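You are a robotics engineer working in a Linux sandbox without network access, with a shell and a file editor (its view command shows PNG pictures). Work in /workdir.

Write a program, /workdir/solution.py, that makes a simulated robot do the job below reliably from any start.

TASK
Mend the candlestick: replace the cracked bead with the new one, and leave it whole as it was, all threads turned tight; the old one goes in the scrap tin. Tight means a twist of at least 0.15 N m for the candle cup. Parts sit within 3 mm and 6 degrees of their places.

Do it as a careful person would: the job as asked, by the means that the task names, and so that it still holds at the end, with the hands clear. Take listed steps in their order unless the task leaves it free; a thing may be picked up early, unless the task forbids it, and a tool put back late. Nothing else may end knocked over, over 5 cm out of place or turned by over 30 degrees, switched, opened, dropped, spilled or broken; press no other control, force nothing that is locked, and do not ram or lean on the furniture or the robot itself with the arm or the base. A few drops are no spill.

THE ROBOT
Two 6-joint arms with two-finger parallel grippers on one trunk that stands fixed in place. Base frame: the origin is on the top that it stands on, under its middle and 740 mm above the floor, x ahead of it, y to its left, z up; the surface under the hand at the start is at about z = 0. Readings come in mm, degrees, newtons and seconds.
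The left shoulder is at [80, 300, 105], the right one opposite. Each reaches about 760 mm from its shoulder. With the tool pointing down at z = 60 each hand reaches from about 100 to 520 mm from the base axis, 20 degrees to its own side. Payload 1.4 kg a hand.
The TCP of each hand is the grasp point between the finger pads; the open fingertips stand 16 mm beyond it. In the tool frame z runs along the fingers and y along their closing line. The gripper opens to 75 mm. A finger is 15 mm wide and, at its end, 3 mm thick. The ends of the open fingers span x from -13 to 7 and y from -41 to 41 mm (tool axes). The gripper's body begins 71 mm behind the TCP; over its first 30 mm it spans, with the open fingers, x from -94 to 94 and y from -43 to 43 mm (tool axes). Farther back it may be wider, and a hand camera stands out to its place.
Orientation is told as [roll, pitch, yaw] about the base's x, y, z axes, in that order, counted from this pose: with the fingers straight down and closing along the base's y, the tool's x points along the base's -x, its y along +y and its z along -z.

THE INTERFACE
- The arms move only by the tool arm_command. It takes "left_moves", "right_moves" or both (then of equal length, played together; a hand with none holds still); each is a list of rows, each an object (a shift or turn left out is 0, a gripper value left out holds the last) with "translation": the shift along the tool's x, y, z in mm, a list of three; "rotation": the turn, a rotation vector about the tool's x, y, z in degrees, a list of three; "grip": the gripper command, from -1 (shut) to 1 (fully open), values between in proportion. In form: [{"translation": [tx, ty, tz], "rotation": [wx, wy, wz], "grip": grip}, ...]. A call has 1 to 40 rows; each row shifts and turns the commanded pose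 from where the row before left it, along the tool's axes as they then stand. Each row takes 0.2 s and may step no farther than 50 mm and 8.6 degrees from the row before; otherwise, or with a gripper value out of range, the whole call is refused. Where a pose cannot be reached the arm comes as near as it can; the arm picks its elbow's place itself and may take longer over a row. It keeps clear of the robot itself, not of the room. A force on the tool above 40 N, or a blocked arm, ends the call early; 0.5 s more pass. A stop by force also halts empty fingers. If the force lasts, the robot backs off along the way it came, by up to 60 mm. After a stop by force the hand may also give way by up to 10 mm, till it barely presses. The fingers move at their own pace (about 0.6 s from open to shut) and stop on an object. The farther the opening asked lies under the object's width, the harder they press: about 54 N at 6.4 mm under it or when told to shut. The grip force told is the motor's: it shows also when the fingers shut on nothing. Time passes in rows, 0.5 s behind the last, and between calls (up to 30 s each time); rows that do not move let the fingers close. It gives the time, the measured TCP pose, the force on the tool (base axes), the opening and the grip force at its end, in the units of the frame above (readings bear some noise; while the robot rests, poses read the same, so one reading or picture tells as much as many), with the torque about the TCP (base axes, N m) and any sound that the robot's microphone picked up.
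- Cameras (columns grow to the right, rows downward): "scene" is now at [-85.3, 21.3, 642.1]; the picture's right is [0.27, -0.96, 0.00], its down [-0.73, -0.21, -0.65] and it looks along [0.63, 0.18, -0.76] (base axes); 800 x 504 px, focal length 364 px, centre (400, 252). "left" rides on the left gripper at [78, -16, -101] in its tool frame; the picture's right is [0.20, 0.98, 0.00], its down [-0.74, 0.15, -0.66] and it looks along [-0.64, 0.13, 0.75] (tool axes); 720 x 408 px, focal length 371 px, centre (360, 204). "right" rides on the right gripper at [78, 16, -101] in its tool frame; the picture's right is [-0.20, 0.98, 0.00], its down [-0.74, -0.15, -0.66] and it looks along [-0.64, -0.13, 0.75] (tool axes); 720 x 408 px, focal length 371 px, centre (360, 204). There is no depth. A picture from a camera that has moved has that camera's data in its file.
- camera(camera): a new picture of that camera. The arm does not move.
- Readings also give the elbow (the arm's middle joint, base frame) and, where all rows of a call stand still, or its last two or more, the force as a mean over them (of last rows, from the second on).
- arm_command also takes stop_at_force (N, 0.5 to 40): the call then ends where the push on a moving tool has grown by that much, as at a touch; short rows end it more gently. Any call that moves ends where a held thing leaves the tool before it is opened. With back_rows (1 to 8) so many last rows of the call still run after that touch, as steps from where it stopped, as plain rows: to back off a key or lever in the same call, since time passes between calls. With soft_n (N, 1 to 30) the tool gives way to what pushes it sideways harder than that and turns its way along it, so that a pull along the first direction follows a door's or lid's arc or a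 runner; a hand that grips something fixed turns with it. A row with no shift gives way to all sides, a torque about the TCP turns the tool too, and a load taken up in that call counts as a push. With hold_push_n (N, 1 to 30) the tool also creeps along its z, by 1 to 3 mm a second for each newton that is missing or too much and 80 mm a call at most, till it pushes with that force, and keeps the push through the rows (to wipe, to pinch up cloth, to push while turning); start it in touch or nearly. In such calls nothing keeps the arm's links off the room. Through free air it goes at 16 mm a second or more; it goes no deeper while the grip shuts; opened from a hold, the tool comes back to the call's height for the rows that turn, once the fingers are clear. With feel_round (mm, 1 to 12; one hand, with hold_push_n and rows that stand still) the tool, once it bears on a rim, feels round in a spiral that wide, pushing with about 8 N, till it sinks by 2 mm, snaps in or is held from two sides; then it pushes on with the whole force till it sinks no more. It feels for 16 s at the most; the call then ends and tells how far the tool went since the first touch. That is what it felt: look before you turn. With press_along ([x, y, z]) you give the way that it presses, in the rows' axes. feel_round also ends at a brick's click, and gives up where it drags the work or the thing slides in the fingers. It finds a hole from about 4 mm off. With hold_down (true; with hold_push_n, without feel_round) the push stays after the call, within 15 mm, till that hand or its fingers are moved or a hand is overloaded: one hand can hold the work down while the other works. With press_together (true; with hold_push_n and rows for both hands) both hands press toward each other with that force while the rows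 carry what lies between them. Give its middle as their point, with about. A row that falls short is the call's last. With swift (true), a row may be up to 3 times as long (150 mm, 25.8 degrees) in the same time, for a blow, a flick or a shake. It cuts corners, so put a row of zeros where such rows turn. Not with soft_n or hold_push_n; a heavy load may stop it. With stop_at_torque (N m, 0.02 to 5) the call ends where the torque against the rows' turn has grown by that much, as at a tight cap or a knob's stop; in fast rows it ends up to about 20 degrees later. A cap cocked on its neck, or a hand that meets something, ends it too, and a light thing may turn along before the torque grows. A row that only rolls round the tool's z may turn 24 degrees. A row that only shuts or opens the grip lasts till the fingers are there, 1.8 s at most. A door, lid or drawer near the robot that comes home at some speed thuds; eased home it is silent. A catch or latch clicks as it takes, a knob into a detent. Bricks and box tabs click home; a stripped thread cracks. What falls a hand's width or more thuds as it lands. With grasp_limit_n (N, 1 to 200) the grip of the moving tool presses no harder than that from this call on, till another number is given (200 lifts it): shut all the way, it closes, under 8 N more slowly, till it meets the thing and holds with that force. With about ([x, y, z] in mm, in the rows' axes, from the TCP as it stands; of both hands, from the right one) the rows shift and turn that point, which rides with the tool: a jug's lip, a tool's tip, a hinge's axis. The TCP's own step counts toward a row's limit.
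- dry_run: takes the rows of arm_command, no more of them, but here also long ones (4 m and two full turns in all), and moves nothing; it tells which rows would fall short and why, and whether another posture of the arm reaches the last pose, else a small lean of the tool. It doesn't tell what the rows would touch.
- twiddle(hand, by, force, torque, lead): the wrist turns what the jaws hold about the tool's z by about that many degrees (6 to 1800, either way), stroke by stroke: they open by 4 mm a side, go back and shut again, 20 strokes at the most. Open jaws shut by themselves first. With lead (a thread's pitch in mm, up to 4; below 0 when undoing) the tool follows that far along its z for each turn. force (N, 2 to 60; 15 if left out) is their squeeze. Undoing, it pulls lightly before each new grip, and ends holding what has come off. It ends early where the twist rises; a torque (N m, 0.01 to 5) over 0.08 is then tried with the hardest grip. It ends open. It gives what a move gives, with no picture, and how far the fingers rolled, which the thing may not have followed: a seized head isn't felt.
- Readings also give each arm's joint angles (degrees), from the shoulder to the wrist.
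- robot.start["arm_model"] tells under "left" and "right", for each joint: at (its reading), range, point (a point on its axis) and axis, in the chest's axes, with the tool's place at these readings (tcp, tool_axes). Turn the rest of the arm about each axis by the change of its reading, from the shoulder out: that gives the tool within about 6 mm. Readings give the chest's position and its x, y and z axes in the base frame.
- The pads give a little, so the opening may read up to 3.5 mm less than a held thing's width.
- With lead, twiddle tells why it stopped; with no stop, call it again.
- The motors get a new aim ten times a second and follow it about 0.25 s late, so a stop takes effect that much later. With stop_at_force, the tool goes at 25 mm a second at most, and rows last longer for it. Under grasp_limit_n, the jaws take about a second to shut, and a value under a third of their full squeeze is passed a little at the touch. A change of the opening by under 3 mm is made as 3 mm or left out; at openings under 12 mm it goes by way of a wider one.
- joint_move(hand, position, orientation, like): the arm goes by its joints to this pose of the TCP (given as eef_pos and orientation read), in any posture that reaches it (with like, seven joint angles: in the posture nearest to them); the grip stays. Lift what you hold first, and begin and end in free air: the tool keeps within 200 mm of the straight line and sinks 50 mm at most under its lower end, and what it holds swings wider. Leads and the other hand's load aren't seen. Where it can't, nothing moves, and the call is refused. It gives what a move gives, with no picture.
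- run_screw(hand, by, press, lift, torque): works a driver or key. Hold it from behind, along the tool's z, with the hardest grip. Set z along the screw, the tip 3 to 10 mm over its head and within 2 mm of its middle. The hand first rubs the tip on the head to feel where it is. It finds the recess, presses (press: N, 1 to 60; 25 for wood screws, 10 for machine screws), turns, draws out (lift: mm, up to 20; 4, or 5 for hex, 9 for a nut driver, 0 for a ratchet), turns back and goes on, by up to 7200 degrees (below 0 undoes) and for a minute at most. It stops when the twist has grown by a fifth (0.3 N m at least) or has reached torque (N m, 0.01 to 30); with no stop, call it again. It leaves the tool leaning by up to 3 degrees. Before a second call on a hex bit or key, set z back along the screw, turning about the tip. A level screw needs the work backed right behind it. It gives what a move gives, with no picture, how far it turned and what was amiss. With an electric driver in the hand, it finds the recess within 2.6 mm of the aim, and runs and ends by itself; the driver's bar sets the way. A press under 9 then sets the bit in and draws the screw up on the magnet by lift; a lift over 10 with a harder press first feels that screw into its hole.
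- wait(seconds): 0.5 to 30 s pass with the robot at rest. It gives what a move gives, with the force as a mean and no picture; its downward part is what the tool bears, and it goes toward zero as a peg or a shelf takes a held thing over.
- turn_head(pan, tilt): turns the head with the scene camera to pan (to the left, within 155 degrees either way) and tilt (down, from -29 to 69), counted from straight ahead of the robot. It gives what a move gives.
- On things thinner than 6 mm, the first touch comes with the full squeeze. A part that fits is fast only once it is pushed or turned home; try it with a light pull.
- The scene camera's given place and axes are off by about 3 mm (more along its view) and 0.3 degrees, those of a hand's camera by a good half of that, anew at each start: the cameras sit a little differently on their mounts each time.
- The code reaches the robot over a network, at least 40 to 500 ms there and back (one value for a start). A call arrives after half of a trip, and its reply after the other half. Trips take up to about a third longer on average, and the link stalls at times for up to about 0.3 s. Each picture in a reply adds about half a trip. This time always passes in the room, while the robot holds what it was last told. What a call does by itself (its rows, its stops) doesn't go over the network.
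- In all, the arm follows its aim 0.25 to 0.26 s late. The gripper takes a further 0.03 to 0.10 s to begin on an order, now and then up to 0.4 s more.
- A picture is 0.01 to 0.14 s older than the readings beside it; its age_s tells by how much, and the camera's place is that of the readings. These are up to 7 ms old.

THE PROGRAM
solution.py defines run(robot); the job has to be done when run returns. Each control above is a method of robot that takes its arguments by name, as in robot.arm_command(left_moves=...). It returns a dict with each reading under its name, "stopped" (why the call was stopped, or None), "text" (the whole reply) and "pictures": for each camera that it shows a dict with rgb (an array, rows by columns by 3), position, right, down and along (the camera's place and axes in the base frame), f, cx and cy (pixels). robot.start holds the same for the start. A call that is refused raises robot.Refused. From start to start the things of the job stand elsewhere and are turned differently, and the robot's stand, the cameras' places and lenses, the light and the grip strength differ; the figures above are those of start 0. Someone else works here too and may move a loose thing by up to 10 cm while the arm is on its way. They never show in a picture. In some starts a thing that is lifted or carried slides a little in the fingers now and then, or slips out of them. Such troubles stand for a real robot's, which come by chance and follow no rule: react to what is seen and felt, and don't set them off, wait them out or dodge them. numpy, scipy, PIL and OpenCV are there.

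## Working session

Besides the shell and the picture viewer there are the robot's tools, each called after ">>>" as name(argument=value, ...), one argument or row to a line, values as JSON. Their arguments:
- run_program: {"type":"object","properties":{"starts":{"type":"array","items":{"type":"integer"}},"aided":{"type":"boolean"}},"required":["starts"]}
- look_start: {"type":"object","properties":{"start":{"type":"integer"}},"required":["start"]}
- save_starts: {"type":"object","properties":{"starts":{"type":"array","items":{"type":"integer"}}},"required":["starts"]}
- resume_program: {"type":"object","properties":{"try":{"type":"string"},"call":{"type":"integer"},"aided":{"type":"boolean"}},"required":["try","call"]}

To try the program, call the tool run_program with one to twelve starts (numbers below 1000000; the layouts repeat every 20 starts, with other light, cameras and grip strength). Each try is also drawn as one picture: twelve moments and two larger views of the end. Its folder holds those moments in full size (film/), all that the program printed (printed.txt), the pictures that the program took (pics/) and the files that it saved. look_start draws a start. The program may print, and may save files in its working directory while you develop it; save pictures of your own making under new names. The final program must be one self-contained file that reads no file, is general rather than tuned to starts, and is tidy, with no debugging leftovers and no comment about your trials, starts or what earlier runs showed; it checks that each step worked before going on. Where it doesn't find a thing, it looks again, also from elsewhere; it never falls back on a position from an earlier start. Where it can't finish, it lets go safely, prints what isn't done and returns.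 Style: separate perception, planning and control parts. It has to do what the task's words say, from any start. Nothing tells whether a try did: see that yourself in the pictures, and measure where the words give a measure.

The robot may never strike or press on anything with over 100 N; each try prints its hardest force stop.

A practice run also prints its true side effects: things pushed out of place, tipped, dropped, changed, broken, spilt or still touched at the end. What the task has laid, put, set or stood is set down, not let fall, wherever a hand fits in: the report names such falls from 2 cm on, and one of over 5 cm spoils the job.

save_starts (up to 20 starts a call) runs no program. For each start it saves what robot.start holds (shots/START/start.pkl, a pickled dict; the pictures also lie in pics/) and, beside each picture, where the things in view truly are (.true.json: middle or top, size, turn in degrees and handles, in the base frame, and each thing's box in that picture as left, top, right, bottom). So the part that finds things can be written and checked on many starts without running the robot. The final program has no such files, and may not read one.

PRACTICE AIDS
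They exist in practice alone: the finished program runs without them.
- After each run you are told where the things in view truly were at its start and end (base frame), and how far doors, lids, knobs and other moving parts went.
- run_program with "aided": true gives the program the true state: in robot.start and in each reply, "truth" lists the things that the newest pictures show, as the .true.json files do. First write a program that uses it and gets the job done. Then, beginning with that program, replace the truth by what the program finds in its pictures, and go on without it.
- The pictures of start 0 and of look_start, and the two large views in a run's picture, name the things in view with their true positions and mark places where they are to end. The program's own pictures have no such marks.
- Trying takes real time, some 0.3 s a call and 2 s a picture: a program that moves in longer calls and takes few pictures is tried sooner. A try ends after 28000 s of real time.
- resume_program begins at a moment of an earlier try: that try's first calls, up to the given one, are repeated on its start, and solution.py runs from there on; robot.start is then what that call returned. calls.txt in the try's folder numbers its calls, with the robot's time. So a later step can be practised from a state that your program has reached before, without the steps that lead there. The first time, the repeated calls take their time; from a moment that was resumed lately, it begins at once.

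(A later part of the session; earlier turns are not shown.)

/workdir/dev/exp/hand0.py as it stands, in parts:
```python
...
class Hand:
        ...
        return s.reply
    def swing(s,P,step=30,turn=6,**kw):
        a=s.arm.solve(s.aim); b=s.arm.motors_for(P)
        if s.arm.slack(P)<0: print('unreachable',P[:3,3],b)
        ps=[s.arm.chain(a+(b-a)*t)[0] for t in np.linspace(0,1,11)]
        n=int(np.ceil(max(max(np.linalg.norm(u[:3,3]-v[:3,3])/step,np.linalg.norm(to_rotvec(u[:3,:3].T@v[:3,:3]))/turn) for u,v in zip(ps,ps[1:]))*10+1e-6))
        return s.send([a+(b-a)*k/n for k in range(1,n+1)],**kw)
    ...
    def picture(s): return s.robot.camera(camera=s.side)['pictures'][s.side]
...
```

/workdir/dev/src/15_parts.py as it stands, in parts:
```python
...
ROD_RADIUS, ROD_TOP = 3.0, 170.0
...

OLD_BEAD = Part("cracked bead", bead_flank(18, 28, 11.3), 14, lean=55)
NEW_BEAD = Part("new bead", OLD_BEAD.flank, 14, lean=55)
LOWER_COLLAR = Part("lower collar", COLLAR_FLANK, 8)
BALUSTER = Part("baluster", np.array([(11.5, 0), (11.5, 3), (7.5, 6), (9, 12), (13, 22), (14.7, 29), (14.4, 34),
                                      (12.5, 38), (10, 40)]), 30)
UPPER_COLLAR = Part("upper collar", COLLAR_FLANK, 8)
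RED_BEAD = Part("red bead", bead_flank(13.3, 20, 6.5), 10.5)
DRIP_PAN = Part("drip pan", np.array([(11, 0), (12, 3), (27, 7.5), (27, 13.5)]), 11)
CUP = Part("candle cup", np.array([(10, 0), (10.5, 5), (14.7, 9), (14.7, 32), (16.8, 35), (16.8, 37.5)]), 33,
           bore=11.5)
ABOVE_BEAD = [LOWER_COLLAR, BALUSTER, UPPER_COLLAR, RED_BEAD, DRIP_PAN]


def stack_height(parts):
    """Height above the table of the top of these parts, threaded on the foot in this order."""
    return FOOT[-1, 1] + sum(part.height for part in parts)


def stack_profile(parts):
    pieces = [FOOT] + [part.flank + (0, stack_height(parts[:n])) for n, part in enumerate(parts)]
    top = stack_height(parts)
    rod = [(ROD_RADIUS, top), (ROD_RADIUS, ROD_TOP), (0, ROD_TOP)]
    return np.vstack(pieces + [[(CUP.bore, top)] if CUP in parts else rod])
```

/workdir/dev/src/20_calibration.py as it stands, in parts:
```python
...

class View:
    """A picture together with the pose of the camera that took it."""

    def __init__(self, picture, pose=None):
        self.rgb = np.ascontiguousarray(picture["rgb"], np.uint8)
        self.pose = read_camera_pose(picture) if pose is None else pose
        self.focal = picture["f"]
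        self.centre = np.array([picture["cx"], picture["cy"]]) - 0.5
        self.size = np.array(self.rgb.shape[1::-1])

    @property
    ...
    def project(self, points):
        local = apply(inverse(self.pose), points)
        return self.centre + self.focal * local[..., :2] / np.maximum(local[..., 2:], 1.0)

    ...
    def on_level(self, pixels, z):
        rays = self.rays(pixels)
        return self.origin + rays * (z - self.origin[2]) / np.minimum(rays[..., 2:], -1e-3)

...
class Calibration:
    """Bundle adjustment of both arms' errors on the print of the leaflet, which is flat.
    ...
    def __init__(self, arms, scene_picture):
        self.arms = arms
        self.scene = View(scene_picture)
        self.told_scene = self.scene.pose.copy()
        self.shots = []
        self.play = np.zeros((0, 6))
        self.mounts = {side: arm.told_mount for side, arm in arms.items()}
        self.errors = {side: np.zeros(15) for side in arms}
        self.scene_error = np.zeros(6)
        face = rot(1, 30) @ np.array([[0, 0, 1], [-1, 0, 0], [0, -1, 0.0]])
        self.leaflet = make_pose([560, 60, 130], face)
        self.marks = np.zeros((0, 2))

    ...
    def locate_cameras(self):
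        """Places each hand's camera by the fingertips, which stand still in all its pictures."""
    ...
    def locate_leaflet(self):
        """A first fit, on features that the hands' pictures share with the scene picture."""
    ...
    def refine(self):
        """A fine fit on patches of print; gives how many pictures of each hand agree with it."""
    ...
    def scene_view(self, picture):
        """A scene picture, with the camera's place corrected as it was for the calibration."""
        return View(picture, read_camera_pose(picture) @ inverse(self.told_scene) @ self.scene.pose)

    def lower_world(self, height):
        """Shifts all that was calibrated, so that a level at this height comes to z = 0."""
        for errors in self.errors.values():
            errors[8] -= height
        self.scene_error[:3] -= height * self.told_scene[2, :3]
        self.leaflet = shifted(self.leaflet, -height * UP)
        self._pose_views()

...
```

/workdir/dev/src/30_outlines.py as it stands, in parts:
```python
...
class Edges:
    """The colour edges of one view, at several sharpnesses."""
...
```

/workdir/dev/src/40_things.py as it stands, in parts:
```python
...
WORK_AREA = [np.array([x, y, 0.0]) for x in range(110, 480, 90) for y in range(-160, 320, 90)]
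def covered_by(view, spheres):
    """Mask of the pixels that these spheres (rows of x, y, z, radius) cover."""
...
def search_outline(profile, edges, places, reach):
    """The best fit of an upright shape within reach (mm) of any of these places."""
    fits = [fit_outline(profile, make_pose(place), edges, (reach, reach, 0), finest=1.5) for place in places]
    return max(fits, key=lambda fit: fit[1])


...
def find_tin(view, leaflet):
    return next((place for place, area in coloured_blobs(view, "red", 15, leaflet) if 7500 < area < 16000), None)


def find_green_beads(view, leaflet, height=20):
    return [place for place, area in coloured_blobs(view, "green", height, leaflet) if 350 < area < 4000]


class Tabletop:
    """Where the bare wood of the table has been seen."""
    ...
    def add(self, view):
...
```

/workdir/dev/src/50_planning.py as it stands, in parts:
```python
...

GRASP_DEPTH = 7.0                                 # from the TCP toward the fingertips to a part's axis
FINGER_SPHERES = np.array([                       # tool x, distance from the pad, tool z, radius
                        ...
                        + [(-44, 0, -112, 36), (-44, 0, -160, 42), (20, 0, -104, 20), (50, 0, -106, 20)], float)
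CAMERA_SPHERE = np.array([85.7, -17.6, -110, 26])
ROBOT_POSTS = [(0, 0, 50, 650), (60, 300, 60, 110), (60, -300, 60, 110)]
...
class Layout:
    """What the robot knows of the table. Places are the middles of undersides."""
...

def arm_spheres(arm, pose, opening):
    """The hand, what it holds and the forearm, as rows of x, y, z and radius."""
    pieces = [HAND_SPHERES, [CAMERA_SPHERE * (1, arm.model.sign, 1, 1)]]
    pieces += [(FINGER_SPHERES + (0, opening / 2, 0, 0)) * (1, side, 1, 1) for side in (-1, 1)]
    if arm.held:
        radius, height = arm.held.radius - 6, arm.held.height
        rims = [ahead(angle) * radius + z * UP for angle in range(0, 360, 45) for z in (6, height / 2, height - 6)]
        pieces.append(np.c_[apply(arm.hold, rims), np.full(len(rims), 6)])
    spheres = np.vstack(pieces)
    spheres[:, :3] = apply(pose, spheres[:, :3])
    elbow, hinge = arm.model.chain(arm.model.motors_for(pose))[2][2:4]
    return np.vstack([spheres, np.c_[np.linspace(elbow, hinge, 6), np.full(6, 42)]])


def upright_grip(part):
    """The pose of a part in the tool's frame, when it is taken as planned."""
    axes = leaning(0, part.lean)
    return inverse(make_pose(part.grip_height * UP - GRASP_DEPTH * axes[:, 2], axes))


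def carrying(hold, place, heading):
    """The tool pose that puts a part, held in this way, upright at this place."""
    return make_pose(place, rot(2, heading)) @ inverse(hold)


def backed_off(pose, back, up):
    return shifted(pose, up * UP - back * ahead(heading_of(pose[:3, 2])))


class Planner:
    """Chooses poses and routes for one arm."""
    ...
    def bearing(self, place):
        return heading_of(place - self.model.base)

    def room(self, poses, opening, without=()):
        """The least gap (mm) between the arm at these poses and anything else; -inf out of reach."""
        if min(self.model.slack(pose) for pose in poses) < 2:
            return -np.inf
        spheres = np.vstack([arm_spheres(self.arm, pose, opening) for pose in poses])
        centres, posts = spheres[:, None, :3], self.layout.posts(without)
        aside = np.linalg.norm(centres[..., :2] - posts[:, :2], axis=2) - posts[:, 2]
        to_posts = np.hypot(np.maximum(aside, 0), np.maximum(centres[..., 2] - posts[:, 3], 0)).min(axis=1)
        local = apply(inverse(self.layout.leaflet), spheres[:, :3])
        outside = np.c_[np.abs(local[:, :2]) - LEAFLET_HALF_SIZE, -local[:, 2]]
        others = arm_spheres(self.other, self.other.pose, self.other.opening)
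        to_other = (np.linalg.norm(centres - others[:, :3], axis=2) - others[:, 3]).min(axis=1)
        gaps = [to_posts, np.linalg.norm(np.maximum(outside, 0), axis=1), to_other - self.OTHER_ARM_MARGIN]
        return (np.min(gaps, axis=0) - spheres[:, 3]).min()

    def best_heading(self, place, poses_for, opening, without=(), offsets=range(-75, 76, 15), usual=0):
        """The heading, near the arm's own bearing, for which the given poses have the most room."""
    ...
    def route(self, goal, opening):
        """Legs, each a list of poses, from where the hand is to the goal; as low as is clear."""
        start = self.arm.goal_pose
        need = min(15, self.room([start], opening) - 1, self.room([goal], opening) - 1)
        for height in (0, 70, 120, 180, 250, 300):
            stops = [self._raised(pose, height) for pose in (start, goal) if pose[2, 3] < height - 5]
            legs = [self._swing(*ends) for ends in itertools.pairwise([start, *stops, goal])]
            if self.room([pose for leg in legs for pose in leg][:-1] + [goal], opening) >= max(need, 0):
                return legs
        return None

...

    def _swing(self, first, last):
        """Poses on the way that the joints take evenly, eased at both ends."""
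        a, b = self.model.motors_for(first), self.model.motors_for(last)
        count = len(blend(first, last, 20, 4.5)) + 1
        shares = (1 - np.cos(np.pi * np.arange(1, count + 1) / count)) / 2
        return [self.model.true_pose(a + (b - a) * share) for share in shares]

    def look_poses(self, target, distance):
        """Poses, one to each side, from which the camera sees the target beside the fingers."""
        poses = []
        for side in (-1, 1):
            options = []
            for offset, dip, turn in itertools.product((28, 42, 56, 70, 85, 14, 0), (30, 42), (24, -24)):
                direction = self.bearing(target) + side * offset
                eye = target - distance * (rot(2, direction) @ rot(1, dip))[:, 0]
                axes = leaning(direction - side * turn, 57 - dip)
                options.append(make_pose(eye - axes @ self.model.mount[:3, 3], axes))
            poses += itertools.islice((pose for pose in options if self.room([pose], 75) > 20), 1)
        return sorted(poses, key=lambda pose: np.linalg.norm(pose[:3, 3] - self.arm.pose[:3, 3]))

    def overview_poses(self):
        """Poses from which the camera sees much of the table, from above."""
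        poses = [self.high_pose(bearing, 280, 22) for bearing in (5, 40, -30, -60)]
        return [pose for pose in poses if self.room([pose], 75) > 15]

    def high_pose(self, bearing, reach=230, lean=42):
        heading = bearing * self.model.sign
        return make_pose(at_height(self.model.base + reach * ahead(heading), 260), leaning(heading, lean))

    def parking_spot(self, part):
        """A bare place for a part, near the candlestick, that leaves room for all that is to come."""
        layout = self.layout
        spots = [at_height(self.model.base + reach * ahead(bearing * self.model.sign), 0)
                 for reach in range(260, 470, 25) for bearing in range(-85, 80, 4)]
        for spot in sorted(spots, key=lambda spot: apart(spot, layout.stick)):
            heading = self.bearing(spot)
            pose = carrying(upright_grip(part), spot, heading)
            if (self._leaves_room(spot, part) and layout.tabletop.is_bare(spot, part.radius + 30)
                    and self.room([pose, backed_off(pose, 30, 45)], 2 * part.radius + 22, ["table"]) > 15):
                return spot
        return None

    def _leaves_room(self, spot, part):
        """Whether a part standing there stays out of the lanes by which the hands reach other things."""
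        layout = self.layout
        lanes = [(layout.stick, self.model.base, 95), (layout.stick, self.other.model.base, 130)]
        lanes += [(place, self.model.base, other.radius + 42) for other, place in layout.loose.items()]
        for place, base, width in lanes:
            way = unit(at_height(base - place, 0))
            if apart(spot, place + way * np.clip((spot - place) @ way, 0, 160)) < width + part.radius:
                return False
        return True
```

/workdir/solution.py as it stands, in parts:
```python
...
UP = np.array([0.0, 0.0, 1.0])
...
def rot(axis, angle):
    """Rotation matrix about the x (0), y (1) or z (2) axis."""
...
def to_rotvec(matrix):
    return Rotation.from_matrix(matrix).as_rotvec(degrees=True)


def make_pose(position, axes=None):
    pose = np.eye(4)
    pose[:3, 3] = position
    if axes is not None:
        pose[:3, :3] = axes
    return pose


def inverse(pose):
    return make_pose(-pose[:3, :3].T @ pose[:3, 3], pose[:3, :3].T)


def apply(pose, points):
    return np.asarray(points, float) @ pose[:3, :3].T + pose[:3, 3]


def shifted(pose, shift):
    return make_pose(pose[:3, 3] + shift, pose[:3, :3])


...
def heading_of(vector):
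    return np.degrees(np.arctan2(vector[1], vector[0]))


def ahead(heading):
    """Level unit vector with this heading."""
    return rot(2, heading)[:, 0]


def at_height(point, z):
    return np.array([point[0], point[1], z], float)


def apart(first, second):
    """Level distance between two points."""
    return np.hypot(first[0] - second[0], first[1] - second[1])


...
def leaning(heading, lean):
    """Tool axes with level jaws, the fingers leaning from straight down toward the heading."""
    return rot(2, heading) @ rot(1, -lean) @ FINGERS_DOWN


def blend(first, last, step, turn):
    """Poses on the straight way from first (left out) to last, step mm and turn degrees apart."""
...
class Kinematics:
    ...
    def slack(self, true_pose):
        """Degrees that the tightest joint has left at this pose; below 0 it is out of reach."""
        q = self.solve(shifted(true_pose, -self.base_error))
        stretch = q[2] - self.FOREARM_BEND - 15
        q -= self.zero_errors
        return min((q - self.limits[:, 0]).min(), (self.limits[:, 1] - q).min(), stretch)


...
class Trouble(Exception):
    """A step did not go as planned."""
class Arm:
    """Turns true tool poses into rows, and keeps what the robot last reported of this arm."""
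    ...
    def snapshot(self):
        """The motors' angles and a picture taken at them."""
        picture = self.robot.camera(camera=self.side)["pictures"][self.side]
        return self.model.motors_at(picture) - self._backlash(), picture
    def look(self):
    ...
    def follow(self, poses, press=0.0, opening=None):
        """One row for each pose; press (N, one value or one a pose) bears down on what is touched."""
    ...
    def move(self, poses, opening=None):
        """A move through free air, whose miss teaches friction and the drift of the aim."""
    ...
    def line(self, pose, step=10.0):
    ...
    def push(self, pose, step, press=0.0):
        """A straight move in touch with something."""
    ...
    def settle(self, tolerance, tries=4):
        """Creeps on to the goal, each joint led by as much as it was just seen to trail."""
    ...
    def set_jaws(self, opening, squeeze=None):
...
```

```bash
cd /workdir/dev; python - <<'E'
s=open('src/15_parts.py').read()
s=s.replace('11.3), 14, lean=55)','11.3), 16, lean=51)').replace('flank, 14, lean=55)','flank, 16, lean=51)').replace('COLLAR_FLANK, 8)','COLLAR_FLANK, 12)').replace('(10, 40)]), 30)','(10, 40)]), 32)').replace('6.5), 10.5)','6.5), 13.5)').replace('13.5)]), 11)','13.5)]), 13)').replace('37.5)]), 33,','37.5)]), 34,')
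s=s.replace("DRIP_PAN]\n","DRIP_PAN]\nAS_FOUND, MENDED = [OLD_BEAD, *ABOVE_BEAD, CUP], [NEW_BEAD, *ABOVE_BEAD, CUP]\nTHREAD_TURNS, THREAD_PITCH = 4, 1.0\n")
open('src/15_parts.py','w').write(s)
s=open('src/50_planning.py').read()
s=s.replace("GRASP_DEPTH = 7.0","GRASP_DEPTH = 9.0")
s=s.replace("CAMERA_SPHERE = np.array([85.7, -17.6, -110, 26])","CAMERA_SPHERES = np.array([(86, -28, -110, 19), (86, -8, -110, 19)], float)")
s=s.replace("[CAMERA_SPHERE * (1, arm.model.sign, 1, 1)]","CAMERA_SPHERES * (1, arm.model.sign, 1, 1)")
s=s.replace('''def upright_grip(part):
    """The pose of a part in the tool's frame, when it is taken as planned."""
    axes = leaning(0, part.lean)
''','''def upright_grip(part, lean=None):
    """The pose of a part in the tool's frame, when it is taken as planned."""
    axes = leaning(0, part.lean if lean is None else lean)
''')
s=s.replace('''def backed_off(''','''def foot_press(stick, heading, out=24, height=19):
    """The pose in which the shut fingers, one above the other, bear on the dome of the foot."""
    axes = leaning(heading, 50) @ rot(2, 90)
    return make_pose(stick - out * ahead(heading) + height * UP - 16 * axes[:, 2], axes)


def cup_grip(stick, heading, rise):
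    """The pose in which the jaws hold the cup by its lip, when it stands so far above its seat."""
    return make_pose(stick + (stack_height(MENDED) - 3.5 + rise) * UP, leaning(heading, 45))


def backed_off(''')
s=s.replace('''        centres, posts = spheres[:, None, :3], self.layout.posts(without)
        aside = np.linalg.norm(centres[..., :2] - posts[:, :2], axis=2) - posts[:, 2]
        to_posts = np.hypot(np.maximum(aside, 0), np.maximum(centres[..., 2] - posts[:, 3], 0)).min(axis=1)
''','')
s=s.replace("(np.linalg.norm(centres - others","(np.linalg.norm(spheres[:, None, :3] - others")
s=s.replace('''        gaps = [to_posts, np.linalg.norm(np.maximum(outside, 0), axis=1), to_other - self.OTHER_ARM_MARGIN]''','''        gaps = [self.layout.gaps(spheres[:, :3], without), np.linalg.norm(np.maximum(outside, 0), axis=1),
                to_other - self.OTHER_ARM_MARGIN]''')
s=s.replace('''

def arm_spheres(''','''
    def gaps(self, points, without=()):
        """How far each point is from the nearest obstacle."""
        posts = self.posts(without)
        aside = np.linalg.norm(points[:, None, :2] - posts[:, :2], axis=2) - posts[:, 2]
        return np.hypot(np.maximum(aside, 0), np.maximum(points[:, None, 2] - posts[:, 3], 0)).min(axis=1)


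def arm_spheres(''')
s=s.replace('''    def look_poses(self, target, distance):''','''    def look_poses(self, target, distance, without):''')
s=s.replace('''                options.append(make_pose(eye - axes @ self.model.mount[:3, 3], axes))
''','''                if self.layout.gaps(np.linspace(eye, target, 20)[:-4], [*without, "table"]).min() > 15:
                    options.append(make_pose(eye - axes @ self.model.mount[:3, 3], axes))
''')
s=s.replace('''    def overview_poses(self):''','''    def stroke(self):
        """The first and last heading of the widest turn of the cup that the hand has room for."""
        stick = self.layout.stick
        headings = self.bearing(stick) + np.arange(-50, 51, 10)
        labels, count = ndimage.label([self.room([cup_grip(stick, h, 0)], 55, ["stack"]) > 10 for h in headings])
        widest = headings[labels == np.bincount(labels)[1:].argmax() + 1] if count else []
        return (widest[0], widest[-1]) if len(widest) > 2 else None

    def overview_poses(self):''')
s=s.replace("key=lambda spot: apart(spot, layout.stick)):","key=lambda spot: apart(spot, layout.stick) + apart(spot, self.model.base)):")
s=s.replace('''        lanes = [(layout.stick, self.model.base, 95), (layout.stick, self.other.model.base, 130)]
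''','''        lanes = [(layout.stick, self.model.base, 95), (layout.stick, self.other.model.base, 130),
                 (layout.tin, self.other.model.base, 110)]
''')
open('src/50_planning.py','w').write(s)
E
cat > src/70_scout.py <<'E'
# ======================================================================================
# Control, part 2: moving the cameras about, to keep the layout up to date.
# ======================================================================================


class Scout:
    """Calibrates the arms, takes them from place to place and looks for things."""

    GOOD_FIT = 0.3

    def __init__(self, robot):
        self.robot = robot
        self.left, self.right = self.arms = [Arm(robot, side) for side in ("left", "right")]
        self.calibration = None
        self.layout = Layout(None, Tabletop(), list(AS_FOUND), {})
        self.plan = {arm: Planner(arm, other, self.layout) for arm, other in (self.arms, self.arms[::-1])}

    def calibrate(self):
        """Both hands photograph the leaflet from many poses, high above everything on the table."""
        for arm in self.arms:
            arm.line(make_pose(arm.pose[:3, 3] + (-50, 25 * arm.model.sign, 60), leaning(0, 22)), 25)
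            arm.move(self.plan[arm].swing(arm.goal_pose, self.plan[arm].high_pose(35)), arm.FULL_OPENING)
        self.robot.turn_head(pan=5, tilt=50)
        for attempt in range(3):
            self.calibration = Calibration({arm.side: arm.model for arm in self.arms}, self._scene_picture())
            for arm in self.arms:
                planner = self.plan[arm]
                for pose in planner.calibration_poses(np.random.default_rng(attempt)):
                    arm.move(planner.swing(arm.goal_pose, pose))
                    self.calibration.add(arm.side, *arm.snapshot())
                arm.move(planner.swing(arm.goal_pose, planner.high_pose(35)))
            self.calibration.locate_cameras()
            if self.calibration.locate_leaflet():
                self.calibration.refine()
                if min(self.calibration.refine().values()) >= 6:
                    self.layout.leaflet = self.calibration.leaflet
                    return
        raise Trouble("the arms could not be calibrated on the leaflet")

    def survey(self):
        """Finds the candlestick, the tin and the new bead, and takes the table's height from the foot."""
        self._search_stick()
        self.locate_tin()
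        self._search_new_bead()
        self.layout.pad = at_height(self.layout.loose[NEW_BEAD], 0)
        self.locate_stick(self.left, depth=16)
        self.calibration.lower_world(self.layout.stick[2])
        self.layout.stick[2] = 0
        self.layout.tabletop.add(self._scene_view())

    def go(self, arm, pose, opening=None):
        legs = self.plan[arm].route(pose, max(arm.opening, opening or 0))
        if legs is None:
            raise Trouble(f"the {arm.side} hand has no clear way")
        for leg in legs:
            arm.move(leg, opening)

    def rest(self, arm):
        pose = self.plan[arm].high_pose(35)
        if np.abs(pose - arm.goal_pose).max() > 20:
            self.go(arm, pose)

    def edges(self, view):
        """The edges in a view, but for those that the arms cover."""
        spheres = np.vstack([arm_spheres(arm, arm.pose, arm.opening) for arm in self.arms])
        return Edges(view, covered_by(view, spheres))

    def locate_stick(self, arm, depth=3):
        """Measures where the candlestick stands; gives the views that it was measured in."""
        profile = stack_profile(self.layout.threaded)
        for _ in range(3):
            edges = self._look_at(arm, at_height(self.layout.stick, 90), 270, ["stack"])
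            pose, score = fit_outline(profile, make_pose(at_height(self.layout.stick, 0)), edges, (15, 15, depth))
            if score > self.GOOD_FIT:
                self.layout.stick = pose[:3, 3]
                return edges
            self._search_stick()
        raise Trouble("the candlestick was not found")

    def locate_part(self, arm, part):
        """Measures where a loose part stands; gives the views that it was measured in."""
        for _ in range(3):
            place = self.layout.loose[part]
            edges = self._look_at(arm, place + part.height / 2 * UP, 215, [part])
            pose, score = fit_outline(part.profile, make_pose(place), edges, (15, 15, 10 if part is NEW_BEAD else 4))
            if score > self.GOOD_FIT:
                self.layout.loose[part] = pose[:3, 3]
                return edges
            if part is NEW_BEAD:
                self._search_new_bead()
        raise Trouble(f"the {part.name} was not found")

    def locate_tin(self):
        for view in self._overviews(self.right):
            place = find_tin(view, self.layout.leaflet)
            if place is not None:
                self.layout.tin = place
                return
        raise Trouble("the scrap tin was not found")

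    def _search_stick(self):
        for view in self._overviews(self.left):
            pose, score = search_outline(stack_profile(self.layout.threaded), [self.edges(view)], WORK_AREA, 45)
            if score > self.GOOD_FIT:
                self.layout.stick = pose[:3, 3]
                return
        raise Trouble("the candlestick was not found")

    def _search_new_bead(self):
        layout = self.layout
        for view in self._overviews(self.left):
            old = view.on_level(view.project(layout.stick + 50 * UP), 20)
            for place in find_green_beads(view, layout.leaflet):
                if min(apart(place, old), apart(place, layout.tin) - 30) > 30:
                    layout.loose[NEW_BEAD] = at_height(place, 6)
                    return
        raise Trouble("the new bead was not found")

    def _look_at(self, arm, target, distance, without):
        edges = []
        for pose in self.plan[arm].look_poses(target, distance, without):
            self.go(arm, pose)
            edges.append(self.edges(arm.look()))
        if not edges:
            raise Trouble(f"the {arm.side} camera has no place to look from")
        return edges

    def _overviews(self, arm):
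        """Wide views of the table: from the head, and from a hand for as long as more are wanted."""
        yield self._scene_view()
        for pose in self.plan[arm].overview_poses():
            self.go(arm, pose)
            yield arm.look()
            yield self._scene_view()

    def _scene_picture(self):
        return self.robot.camera(camera="scene")["pictures"]["scene"]

    def _scene_view(self):
        view = self.calibration.scene_view(self._scene_picture())
        self.layout.tabletop.add(view)
        return view
E
cat > src/80_job.py <<'E'
# ======================================================================================
# Control, part 3: the job.
# ======================================================================================


class Mender:
    """Takes the candlestick down to its cracked bead and builds it up again with the new one."""

    SQUEEZE = 30.0                                # N
    JAW_MARGIN = 22.0                             # mm by which the jaws open wider than a part
    CLEAR_OF_ROD = ROD_TOP + 22
    TIGHT = 0.28                                  # N m beyond the twist that is read while turning freely

    def __init__(self, robot):
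        self.scout = Scout(robot)
        self.left, self.right = self.scout.arms
        self.layout, self.plan, self.go = self.scout.layout, self.scout.plan, self.scout.go

    def mend(self):
        self.scout.calibrate()
        self.scout.survey()
        self.unscrew_cup()
        self.park(self.left)
        for part in ABOVE_BEAD[::-1]:
            self.take_from_rod(self.left)
            self.park(self.left)
        self.scout.rest(self.left)
        self.take_from_rod(self.right)
        self.put_in_tin(self.right)
        self.scout.rest(self.right)
        for part in MENDED:
            self.take_from_table(self.left, part)
            self.thread_on(self.left)
        self.tighten_cup()
        self.scout.locate_stick(self.left)
        self.scout.rest(self.left)

    # ---- taking and letting go

    def take_from_rod(self, arm):
        part = self.layout.threaded[-1]
        self.scout.locate_stick(arm)
        place, hold = self.layout.stick + stack_height(self.layout.threaded[:-1]) * UP, upright_grip(part)
        heading = self._heading_at_rod(arm, part, hold, place)
        self._grasp(arm, part, place, hold, heading, (55, 12))
        self.layout.threaded.pop()
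        arm.push(carrying(arm.hold, at_height(place, self.CLEAR_OF_ROD), heading), 4)

    def take_from_table(self, arm, part, lean=None):
        self.scout.locate_part(arm, part)
        place, hold = self.layout.loose[part], upright_grip(part, lean)
        heading = self._heading_on_table(arm, part, hold, place)
        if heading is None and lean is None:
            self.take_from_table(arm, part, lean=20)
            self.park(arm)
            return self.take_from_table(arm, part, part.lean)
        if heading is None:
            raise Trouble(f"the hand has no room at the {part.name}")
        self._grasp(arm, part, place, hold, heading, (30, 45))
        del self.layout.loose[part]
        arm.line(shifted(arm.goal_pose, 30 * UP), 5)

    def park(self, arm):
        part = arm.held
        spot = self.plan[arm].parking_spot(part)
        if spot is None:
            raise Trouble(f"there is no place to put the {part.name}")
        self._set_down(arm, spot, self.plan[arm].bearing(spot))
        self.layout.loose[part] = spot

    def put_in_tin(self, arm):
        self.scout.locate_tin()
        place = self.layout.tin + 5 * UP
        hold = upright_grip(arm.held, 25)
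        heading = self._heading_on_table(arm, arm.held, hold, place, ["tin"])
        if heading is None:
            raise Trouble("the hand has no room at the scrap tin")
        pose = carrying(hold, place, heading)
        self.go(arm, shifted(pose, 50 * UP))
        arm.line(shifted(pose, 8 * UP))
        arm.push(pose, 1.5)
        self._let_go(arm, 0, 55, margin=12)

    def thread_on(self, arm):
        part = arm.held
        self.scout.locate_stick(arm)
        stick = self.layout.stick
        seat = stick + stack_height(self.layout.threaded) * UP
        heading = self._heading_at_rod(arm, part, arm.hold, seat)
        self.go(arm, carrying(arm.hold, at_height(stick, self.CLEAR_OF_ROD), heading))
        self._check_hold(arm)
        on_tip = carrying(arm.hold, stick + ROD_TOP * UP, heading)
        arm.line(shifted(on_tip, 9 * UP), 4)
        arm.line(shifted(on_tip, 3 * UP), 2)
        self._feel_for_hole(arm, on_tip)
        seated = carrying(arm.hold, seat + (THREAD_TURNS * THREAD_PITCH if part is CUP else 0) * UP, heading)
        arm.push(shifted(seated, -2 * UP), 4)
        if arm.pose[2, 3] > seated[2, 3] + 3:
            raise Trouble(f"the {part.name} did not go down the rod")
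        self.layout.threaded.append(part)
        self._let_go(arm, 55, 12)

    def _feel_for_hole(self, arm, on_tip):
        """Rubs the held part lightly to and fro over the rod's tip until it sinks on to the rod."""
        arm.follow([on_tip] * 2, press=[2, 4])
        angle, offset = heading_of(arm.pose[:3, 3] - on_tip[:3, 3]), np.zeros(3)
        for count, turn in enumerate([180, 160, 140, 170, 120] * 4):
            if arm.pose[2, 3] < on_tip[2, 3] - 3.2:
                return
            angle += turn
            end = shifted(on_tip, (4 + count / 10) * ahead(angle))
            arm.push(shifted(end, offset), 2.5, press=4)
            offset += 0.3 * at_height(end[:3, 3] - arm.pose[:3, 3], 0)
        raise Trouble(f"the {arm.held.name} did not find the rod")

    def _heading_at_rod(self, arm, part, hold, seat):
        def poses_for(heading):
            seated = carrying(hold, seat, heading)
            return [seated, backed_off(seated, 55, 12), carrying(hold, at_height(seat, self.CLEAR_OF_ROD), heading)]
        heading = self.plan[arm].best_heading(seat, poses_for, 2 * part.radius + self.JAW_MARGIN, ["stack"])
        if heading is None:
            raise Trouble("the hand has no room at the candlestick")
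        return heading

    def _heading_on_table(self, arm, part, hold, place, without=()):
        def poses_for(heading):
            return [carrying(hold, place, heading), backed_off(carrying(hold, place, heading), 30, 45)]
        opening = 2 * part.radius + self.JAW_MARGIN
        return self.plan[arm].best_heading(place, poses_for, opening, ["table", part, *without])

    def _grasp(self, arm, part, place, hold, heading, stand_off):
        pose = carrying(hold, place, heading)
        self.go(arm, backed_off(pose, *stand_off), min(2 * part.radius + self.JAW_MARGIN, arm.FULL_OPENING))
        fit_outline(part.profile, make_pose(place), [self.scout.edges(arm.look())], (2, 2, 2))
        arm.line(backed_off(pose, stand_off[0] / 5, stand_off[1] / 5))
        arm.line(pose, 3)
        arm.settle(1.2)
        self._close_on(arm, part, make_pose(place, rot(2, heading)))

    def _close_on(self, arm, part, part_pose):
        hold = inverse(arm.pose) @ part_pose
        arm.set_jaws(0, self.SQUEEZE)
        if abs(arm.opening - 2 * part.radius + 1) > 4:
            raise Trouble(f"the jaws missed the {part.name}")
        hold[1, 3] -= apply(hold, part.grip_height * UP)[1]
        arm.held, arm.hold = part, hold
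        self._check_hold(arm)

    def _check_hold(self, arm):
        return fit_outline(arm.held.profile, arm.pose @ arm.hold, [Edges(arm.look())], (0, 1.5, 8), tilt=16)

    def _set_down(self, arm, place, heading):
        self.go(arm, carrying(arm.hold, place + 30 * UP, heading))
        self._check_hold(arm)
        arm.line(carrying(arm.hold, place + 6 * UP, heading), 6)
        arm.push(carrying(arm.hold, place - 3 * UP, heading), 1.5)
        self._let_go(arm, 30, 45)

    def _let_go(self, arm, back, up, margin=JAW_MARGIN):
        arm.set_jaws(arm.opening + margin)
        arm.held = None
        arm.line(backed_off(arm.goal_pose, back, up), 8)

    # ---- the cup's thread

    def unscrew_cup(self):
        arm, stick = self.left, self.layout.stick
        self._hold_foot(14)
        first, last = self._reach_for_cup(0, 0)
        turned = 0
        while True:
            arm.set_jaws(0, self.SQUEEZE)
            if abs(arm.opening - 2 * CUP.radius + 1) > 4:
                raise Trouble("the jaws missed the candle cup")
            turned += last - first
            rise = min(turned / 360, THREAD_TURNS) * THREAD_PITCH
            arm.follow(blend(arm.goal_pose, cup_grip(stick, last, rise), 10, 7))
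            if turned > THREAD_TURNS * 360 + 60:
                break
            arm.set_jaws(50)
            arm.move(blend(arm.goal_pose, cup_grip(stick, first, rise), 10, 7.5))
        cup = make_pose(stick + (stack_height(AS_FOUND[:-1]) + rise) * UP, rot(2, last))
        self._close_on(arm, CUP, cup)
        self.layout.threaded.pop()
        arm.push(carrying(arm.hold, at_height(stick, self.CLEAR_OF_ROD), last), 2)
        self._release_foot()

    def tighten_cup(self):
        arm = self.left
        self.scout.locate_stick(arm)
        stick = self.layout.stick
        self._hold_foot(20)
        first, last = self._reach_for_cup(1, THREAD_TURNS * THREAD_PITCH)
        heading, turned, free, twist = last, 0, [], 0
        arm.set_jaws(0, 200)
        while turned < (THREAD_TURNS + 2) * 360 and twist < self.TIGHT:
            rise = max(THREAD_TURNS - turned / 360, 0) * THREAD_PITCH
            step = 20 if twist < 0.08 else 4
            if heading - step < first:
                arm.follow([arm.goal_pose] * 2)
                arm.set_jaws(50)
                arm.move(blend(arm.goal_pose, cup_grip(stick, last, rise), 10, 7.5))
                arm.set_jaws(0, 200)
                heading = last
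            heading, turned = heading - step, turned + step
            arm.push(cup_grip(stick, heading, rise), 10, press=4 if twist < 0.08 else 10)
            free.append(arm.twist)
            twist = arm.twist - np.median(free)
            print(turned, round(arm.twist, 2), end="; ")
        arm.follow([arm.goal_pose] * 2)
        self._let_go(arm, 55, 12)
        self._release_foot()

    def _reach_for_cup(self, end, rise):
        """Brings the open jaws round the cup at one end of the stroke, and gives the stroke."""
        stroke = self.plan[self.left].stroke()
        if stroke is None:
            raise Trouble("the hand has no room to turn the candle cup")
        pose = cup_grip(self.layout.stick, stroke[end], rise)
        self.go(self.left, backed_off(pose, 45, 20), 55)
        self.left.line(pose, 6)
        return stroke

    def _hold_foot(self, force):
        arm, stick = self.right, self.layout.stick
        heading = self.plan[arm].best_heading(
            stick, lambda h: [foot_press(stick, h, 24, 40), foot_press(stick, h, 75, 80)], 0, ["stack"],
            offsets=range(-20, 61, 10), usual=30)
        if heading is None:
            raise Trouble("the right hand has no room at the foot")
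        self.scout.rest(self.left)
        self.go(arm, foot_press(stick, heading, 75, 80), 0)
        arm.line(foot_press(stick, heading, 32, 42))
        arm.line(foot_press(stick, heading, 24, 28), 4)
        arm.settle(1.2)
        arm.push(foot_press(stick, heading), 3)
        arm.follow([arm.goal_pose] * 6, press=np.linspace(0, force, 6))

    def _release_foot(self):
        arm = self.right
        arm.follow([arm.goal_pose] * 4, press=[10, 6, 3, 0])
        arm.push(backed_off(arm.goal_pose, 5, 15), 5)
        arm.line(backed_off(arm.goal_pose, 50, 50))
        self.scout.rest(arm)


def run(robot):
    Mender(robot).mend()
E
python - <<'E'
s=open('src/50_planning.py').read()
s=s.replace('self._swing(','self.swing(').replace('def _swing(','def swing(')
s=s.replace('''    def high_pose(''','''    def calibration_poses(self, chance):
        """Varied poses, from the arm's own side to the middle, that face the back of the table."""
        for y in np.linspace(330, 20, 10):
            while True:
                place = np.array([chance.uniform(220, 350), y * self.model.sign, chance.uniform(255, 320)])
                heading = heading_of(LEAFLET_ABOUT - place) + chance.uniform(-25, 25)
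                pose = make_pose(place, leaning(heading, chance.uniform(25, 48)) @ rot(2, chance.uniform(-25, 25)))
                if self.model.slack(pose) > 4:
                    yield pose
                    break

    def high_pose(''')
open('src/50_planning.py','w').write(s)
s=open('src/20_calibration.py').read()
s=s.replace("make_pose([560, 60, 130], face)","make_pose(LEAFLET_ABOUT, face)").replace("\n\nclass View:","\nLEAFLET_ABOUT = np.array([555.0, 60.0, 130.0])    # only where the search for it begins\n\n\nclass View:")
open('src/20_calibration.py','w').write(s)
s=open('src/40_things.py').read()
s=s.replace("if 350 < area < 4000","if 850 < area < 4000")
open('src/40_things.py','w').write(s)
E
cat > exp/harness.py <<'E'


# ---- development harness
import pickle, time, sys, traceback, functools
np.set_printoptions(suppress=True, linewidth=220, precision=1)
REC = {'fits': [], 'events': []}
class Spy:
    def __init__(s, robot): s.r = robot; s.start = robot.start; s.Refused = robot.Refused; s.n = 0; s.pics = 0; s.truth = {}; s.t = 0; s.last = []
    def __getattr__(s, name):
        def call(**kw):
            r = getattr(s.r, name)(**kw); s.n += 1; s.t = r.get('time', s.t)
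            if r.get('stopped') or r.get('sound'): print('   !!', s.n, s.t, r.get('stopped'), r.get('sound'))
            if name == 'camera':
                s.pics += 1; s.last = r.get('truth') or []
                for p in r['pictures'].values(): p['n'] = s.pics; p['truth'] = s.last
            return r
        return call
_vi = View.__init__
def _view_init(s, picture, pose=None): _vi(s, picture, pose); s.n = picture.get('n'); s.truth = picture.get('truth', [])
View.__init__ = _view_init
_fit = fit_outline
def fit_outline(profile, pose, edges, reach, tilt=0.0, **kw):
    P, sc = _fit(profile, pose, edges, reach, tilt, **kw); who = sys._getframe(1).f_code.co_name
    if 'finest' not in kw:
        mid = apply(P, [0, 0, (85 if profile[0, 0] > 40 else profile[-1, 1] / 2)])
        ts = [t for e in edges for t in e.view.truth if 'centre' in t and (profile[0, 0] > 40) == ('foot' in t['name'])]
        t = min(ts, key=lambda t: np.linalg.norm(mid - t['centre'])) if ts else None
        d = inverse(pose) @ P
        print(f"   fit {who} #{[e.view.n for e in edges]} {sc:.2f} at {P[:3,3]} d {d[:3,3]} tilt {to_rotvec(d[:3,:3])[1]:.1f}", t and f"| {t['name']} err {mid - t['centre']} t{t.get('tilt')} y{t.get('yaw')}")
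        REC['fits'].append(dict(who=who, profile=profile, guess=pose, pose=P, score=sc, truth=t, reach=reach, tilt=tilt,
            views=[(e.view.n, e.view.pose, e.view.focal, e.view.centre, np.packbits(e.hidden), e.view.truth) for e in edges]))
    return P, sc
def _trace(cls, names):
    for n in names:
        def wrap(f, n=n):
            @functools.wraps(f)
            def g(s, *a, **k):
                print(f"[{SPY.n} {SPY.t:.0f}s] {n}", *[getattr(x, 'name', None) or getattr(x, 'side', '') for x in a], flush=True); n0 = SPY.n
                r = f(s, *a, **k)
                if n == '_feel_for_hole': print('   passes', SPY.n - n0 - 1, (a[0].pose - a[1])[:3, 3])
                if n == 'calibrate': c = s.calibration; print('  ', c.errors, c.leaflet[:3, 3], [(c.mounts[x.side] - x.model.told_mount)[:3, 3] for x in s.arms])
                return r
            return g
        if hasattr(cls, n): setattr(cls, n, wrap(getattr(cls, n)))
_trace(Mender, [n for n in vars(Mender) if callable(getattr(Mender, n)) and n[0] != '_'] + ['_feel_for_hole', '_hold_foot'])
_trace(Scout, ['calibrate', 'survey', '_search_stick', '_search_new_bead'])
_run = run
def run(robot):
    global SPY; SPY = Spy(robot)
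    try: _run(SPY)
    except Exception: print(traceback.format_exc()[-900:])
    print('END', SPY.n, SPY.t, SPY.pics); pickle.dump(REC, open('log.pkl', 'wb'))
E
cat > mk.sh <<'E'
#!/bin/bash
cd /workdir/dev; python - "$@" <<'P'
import sys,glob
open('../solution.py','w').write('\n\n'.join(open(f).read() for f in sorted(glob.glob('src/*.py')))+''.join(open(f).read() for f in sys.argv[1:]))
P
E
chmod +x mk.sh; ./mk.sh exp/harness.py; python -c "
exec(open('/workdir/solution.py').read())"; ls ../runs/024_start17 ../runs/017_start17/pics | head -20
```

```text
../runs/017_start17/pics:
000_left.json
000_left.png
000_right.json
000_right.png
000_scene.json
000_scene.png
024_scene.json
024_scene.png
030_scene.json
030_scene.png
036_scene.json
036_scene.png
042_scene.json
042_scene.png
048_scene.json
048_scene.png
054_scene.json
054_scene.png
060_scene.json
```

>>> run_program(
  starts=[17],
  aided=true,
)

```text
start 17: the program ran to its end; ended at 1295 s after 623 calls; force stops 0; side effects: none; picture: runs/025_start17/film.png
truly, at the start (base frame, mm): candlestick foot middle [280.0, 71.0, 85.0], turned -61.0 degrees; new bead middle [303.0, 229.0, 22.0], turned -80.0 degrees; silver collar middle [280.0, 71.0, 70.0], turned -61.0 degrees; silver baluster middle [280.0, 71.0, 96.0], turned -61.0 degrees; silver collar middle [280.0, 71.0, 122.0], turned -61.0 degrees; drip pan middle [280.0, 71.0, 155.0], turned -61.0 degrees; candle cup middle [280.0, 71.0, 180.0], turned -61.0 degrees; cracked bead middle [280.0, 71.0, 50.0], turned -61.0 degrees; stick tin top [322.0, -234.0, 4.0], turned -65.0 degrees; scrap tin middle [322.0, -234.0, 14.0], turned -65.0 degrees; black bead pad middle [303.0, 229.0, 4.0], turned -80.0 degrees; candlestick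 leaflet middle [566.0, 67.0, 133.0], turned -108.0 degrees
truly, at the end (base frame, mm): candlestick foot middle [281.0, 70.0, 85.0], turned -61.0 degrees; new bead middle [281.0, 69.0, 50.0], turned -126.0 degrees; silver collar middle [281.0, 69.0, 70.0], turned -63.0 degrees; silver baluster middle [281.0, 70.0, 96.0], turned -63.0 degrees; silver collar middle [281.0, 70.0, 122.0], turned -64.0 degrees; jasper bead middle [281.0, 69.0, 138.0], turned 13.0 degrees; drip pan middle [281.0, 70.0, 155.0], turned -50.0 degrees; candle cup middle [281.0, 70.0, 180.0], turned -26.0 degrees; cracked bead middle [313.0, -237.0, 18.0], turned -108.0 degrees; stick tin top [322.0, -234.0, 4.0], turned -65.0 degrees; scrap tin middle [322.0, -234.0, 14.0], turned -65.0 degrees; black bead pad middle [303.0, 229.0, 4.0], turned -80.0 degrees
 at [326.8 414.3  -2.6] d [ 2.   0.  -0.8] tilt 0.0 | drip pan err [-12.2  -3.7  -2.9] t0 y9.0
   fit _check_hold #[98] 0.52 at [324.2 414.7  -5.1] d [-1.   1.2 -2.8] tilt 9.3 | drip pan err [-14.7  -2.1  -5.5] t0 y9.0
[401 866s] thread_on left
   fit locate_stick #[99, 100] 0.43 at [269.8  66.2   0.5] d [-0.2  0.2  0.5] tilt 0.0 | candlestick foot err [-10.2  -2.8   0.5] t0 y-61.0
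   fit _check_hold #[101] 0.48 at [269.7  68.8 189. ] d [-1.   1.  -3.4] tilt 10.0 | drip pan err [-8.5 -3.1 -4.4] t1 y-47.0
[411 885s] _feel_for_hole left 
   passes 1 [ 0.5 -1.2 -8.5]
[416 894s] take_from_table left candle cup
   fit locate_part #[102, 103] 0.51 at [346.  316.5  -2.3] d [ 1.4  1.6 -2.3] tilt 0.0 | candle cup err [-14.   -3.5  -2.6] t0 y87.0
   fit _grasp #[104] 0.51 at [345.4 316.2  -1.8] d [-0.6 -0.2  0.5] tilt 0.0 | candle cup err [-14.6  -3.8  -2.1] t0 y87.0
   fit _check_hold #[105] 0.50 at [343.5 317.2  -3.4] d [-1.9  0.2  0.3] tilt 6.0 | candle cup err [-14.5  -2.7  -3.7] t0 y87.0
[429 915s] thread_on left
   fit locate_stick #[106, 107] 0.43 at [269.8  66.   -0.8] d [ 0.  -0.2 -0.8] tilt 0.0 | candlestick foot err [-10.2  -3.   -0.8] t0 y-61.0
   fit _check_hold #[108] 0.42 at [269.8  68.6 192.6] d [-0.4  0.8  1.3] tilt 1.3 | candle cup err [-8.9 -1.9 -0.7] t2 y36.0
[439 933s] _feel_for_hole left 
   passes 13 [ 3.  -2.8 -6. ]
[456 960s] tighten_cup
   fit locate_stick #[109, 110] 0.33 at [269.9  66.   -0.6] d [ 0.2  0.  -0.6] tilt 0.0 | candlestick foot err [-10.1  -3.   -0.6] t0 y-61.0
[460 966s] _hold_foot 
20 0.01; 40 0.04; 60 0.07; 80 0.09; 100 0.09; 120 0.06; 140 0.06; 160 0.05; 180 0.06; 200 0.01; 220 0.0; 240 0.06; 260 0.02; 280 0.02; 300 0.09; 320 0.06; 340 0.05; 360 0.07; 380 0.02; 400 0.04; 420 0.09; 440 0.07; 460 0.04; 480 0.07; 500 0.02; 520 0.06; 540 0.04; 560 0.02; 580 -0.01; 600 0.07; 620 0.06; 640 0.04; 660 0.03; 680 0.0; 700 0.08; 720 0.05; 740 0.04; 760 0.06; 780 0.07; 800 0.07; 820 0.0; 840 0.05; 860 0.02; 880 0.03; 900 0.09; 920 0.01; 940 0.05; 960 -0.03; 980 0.04; 1000 0.04; 1020 0.07; 1040 0.05; 1060 0.03; 1080 0.06; 1100 0.09; 1120 0.11; 1140 0.01; 1160 0.05; 1180 0.06; 1200 0.09; 1220 0.08; 1240 0.01; 1260 0.02; 1280 0.05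; 1300 0.08; 1320 0.02; 1340 0.04; 1360 0.07; 1380 0.06; 1400 0.02; 1420 0.09; 1440 0.1; 1460 0.18; 1464 0.1; 1484 0.1; 1504 0.19; 1508 0.12; 1528 0.37;    fit locate_stick #[111, 112] 0.33 at [269.9  67.   -0.3] d [ 0.   0.9 -0.3] tilt 0.0 | candlestick foot err [-11.1  -3.   -0.3] t0 y-61.0
END 623 1295.3 112
```

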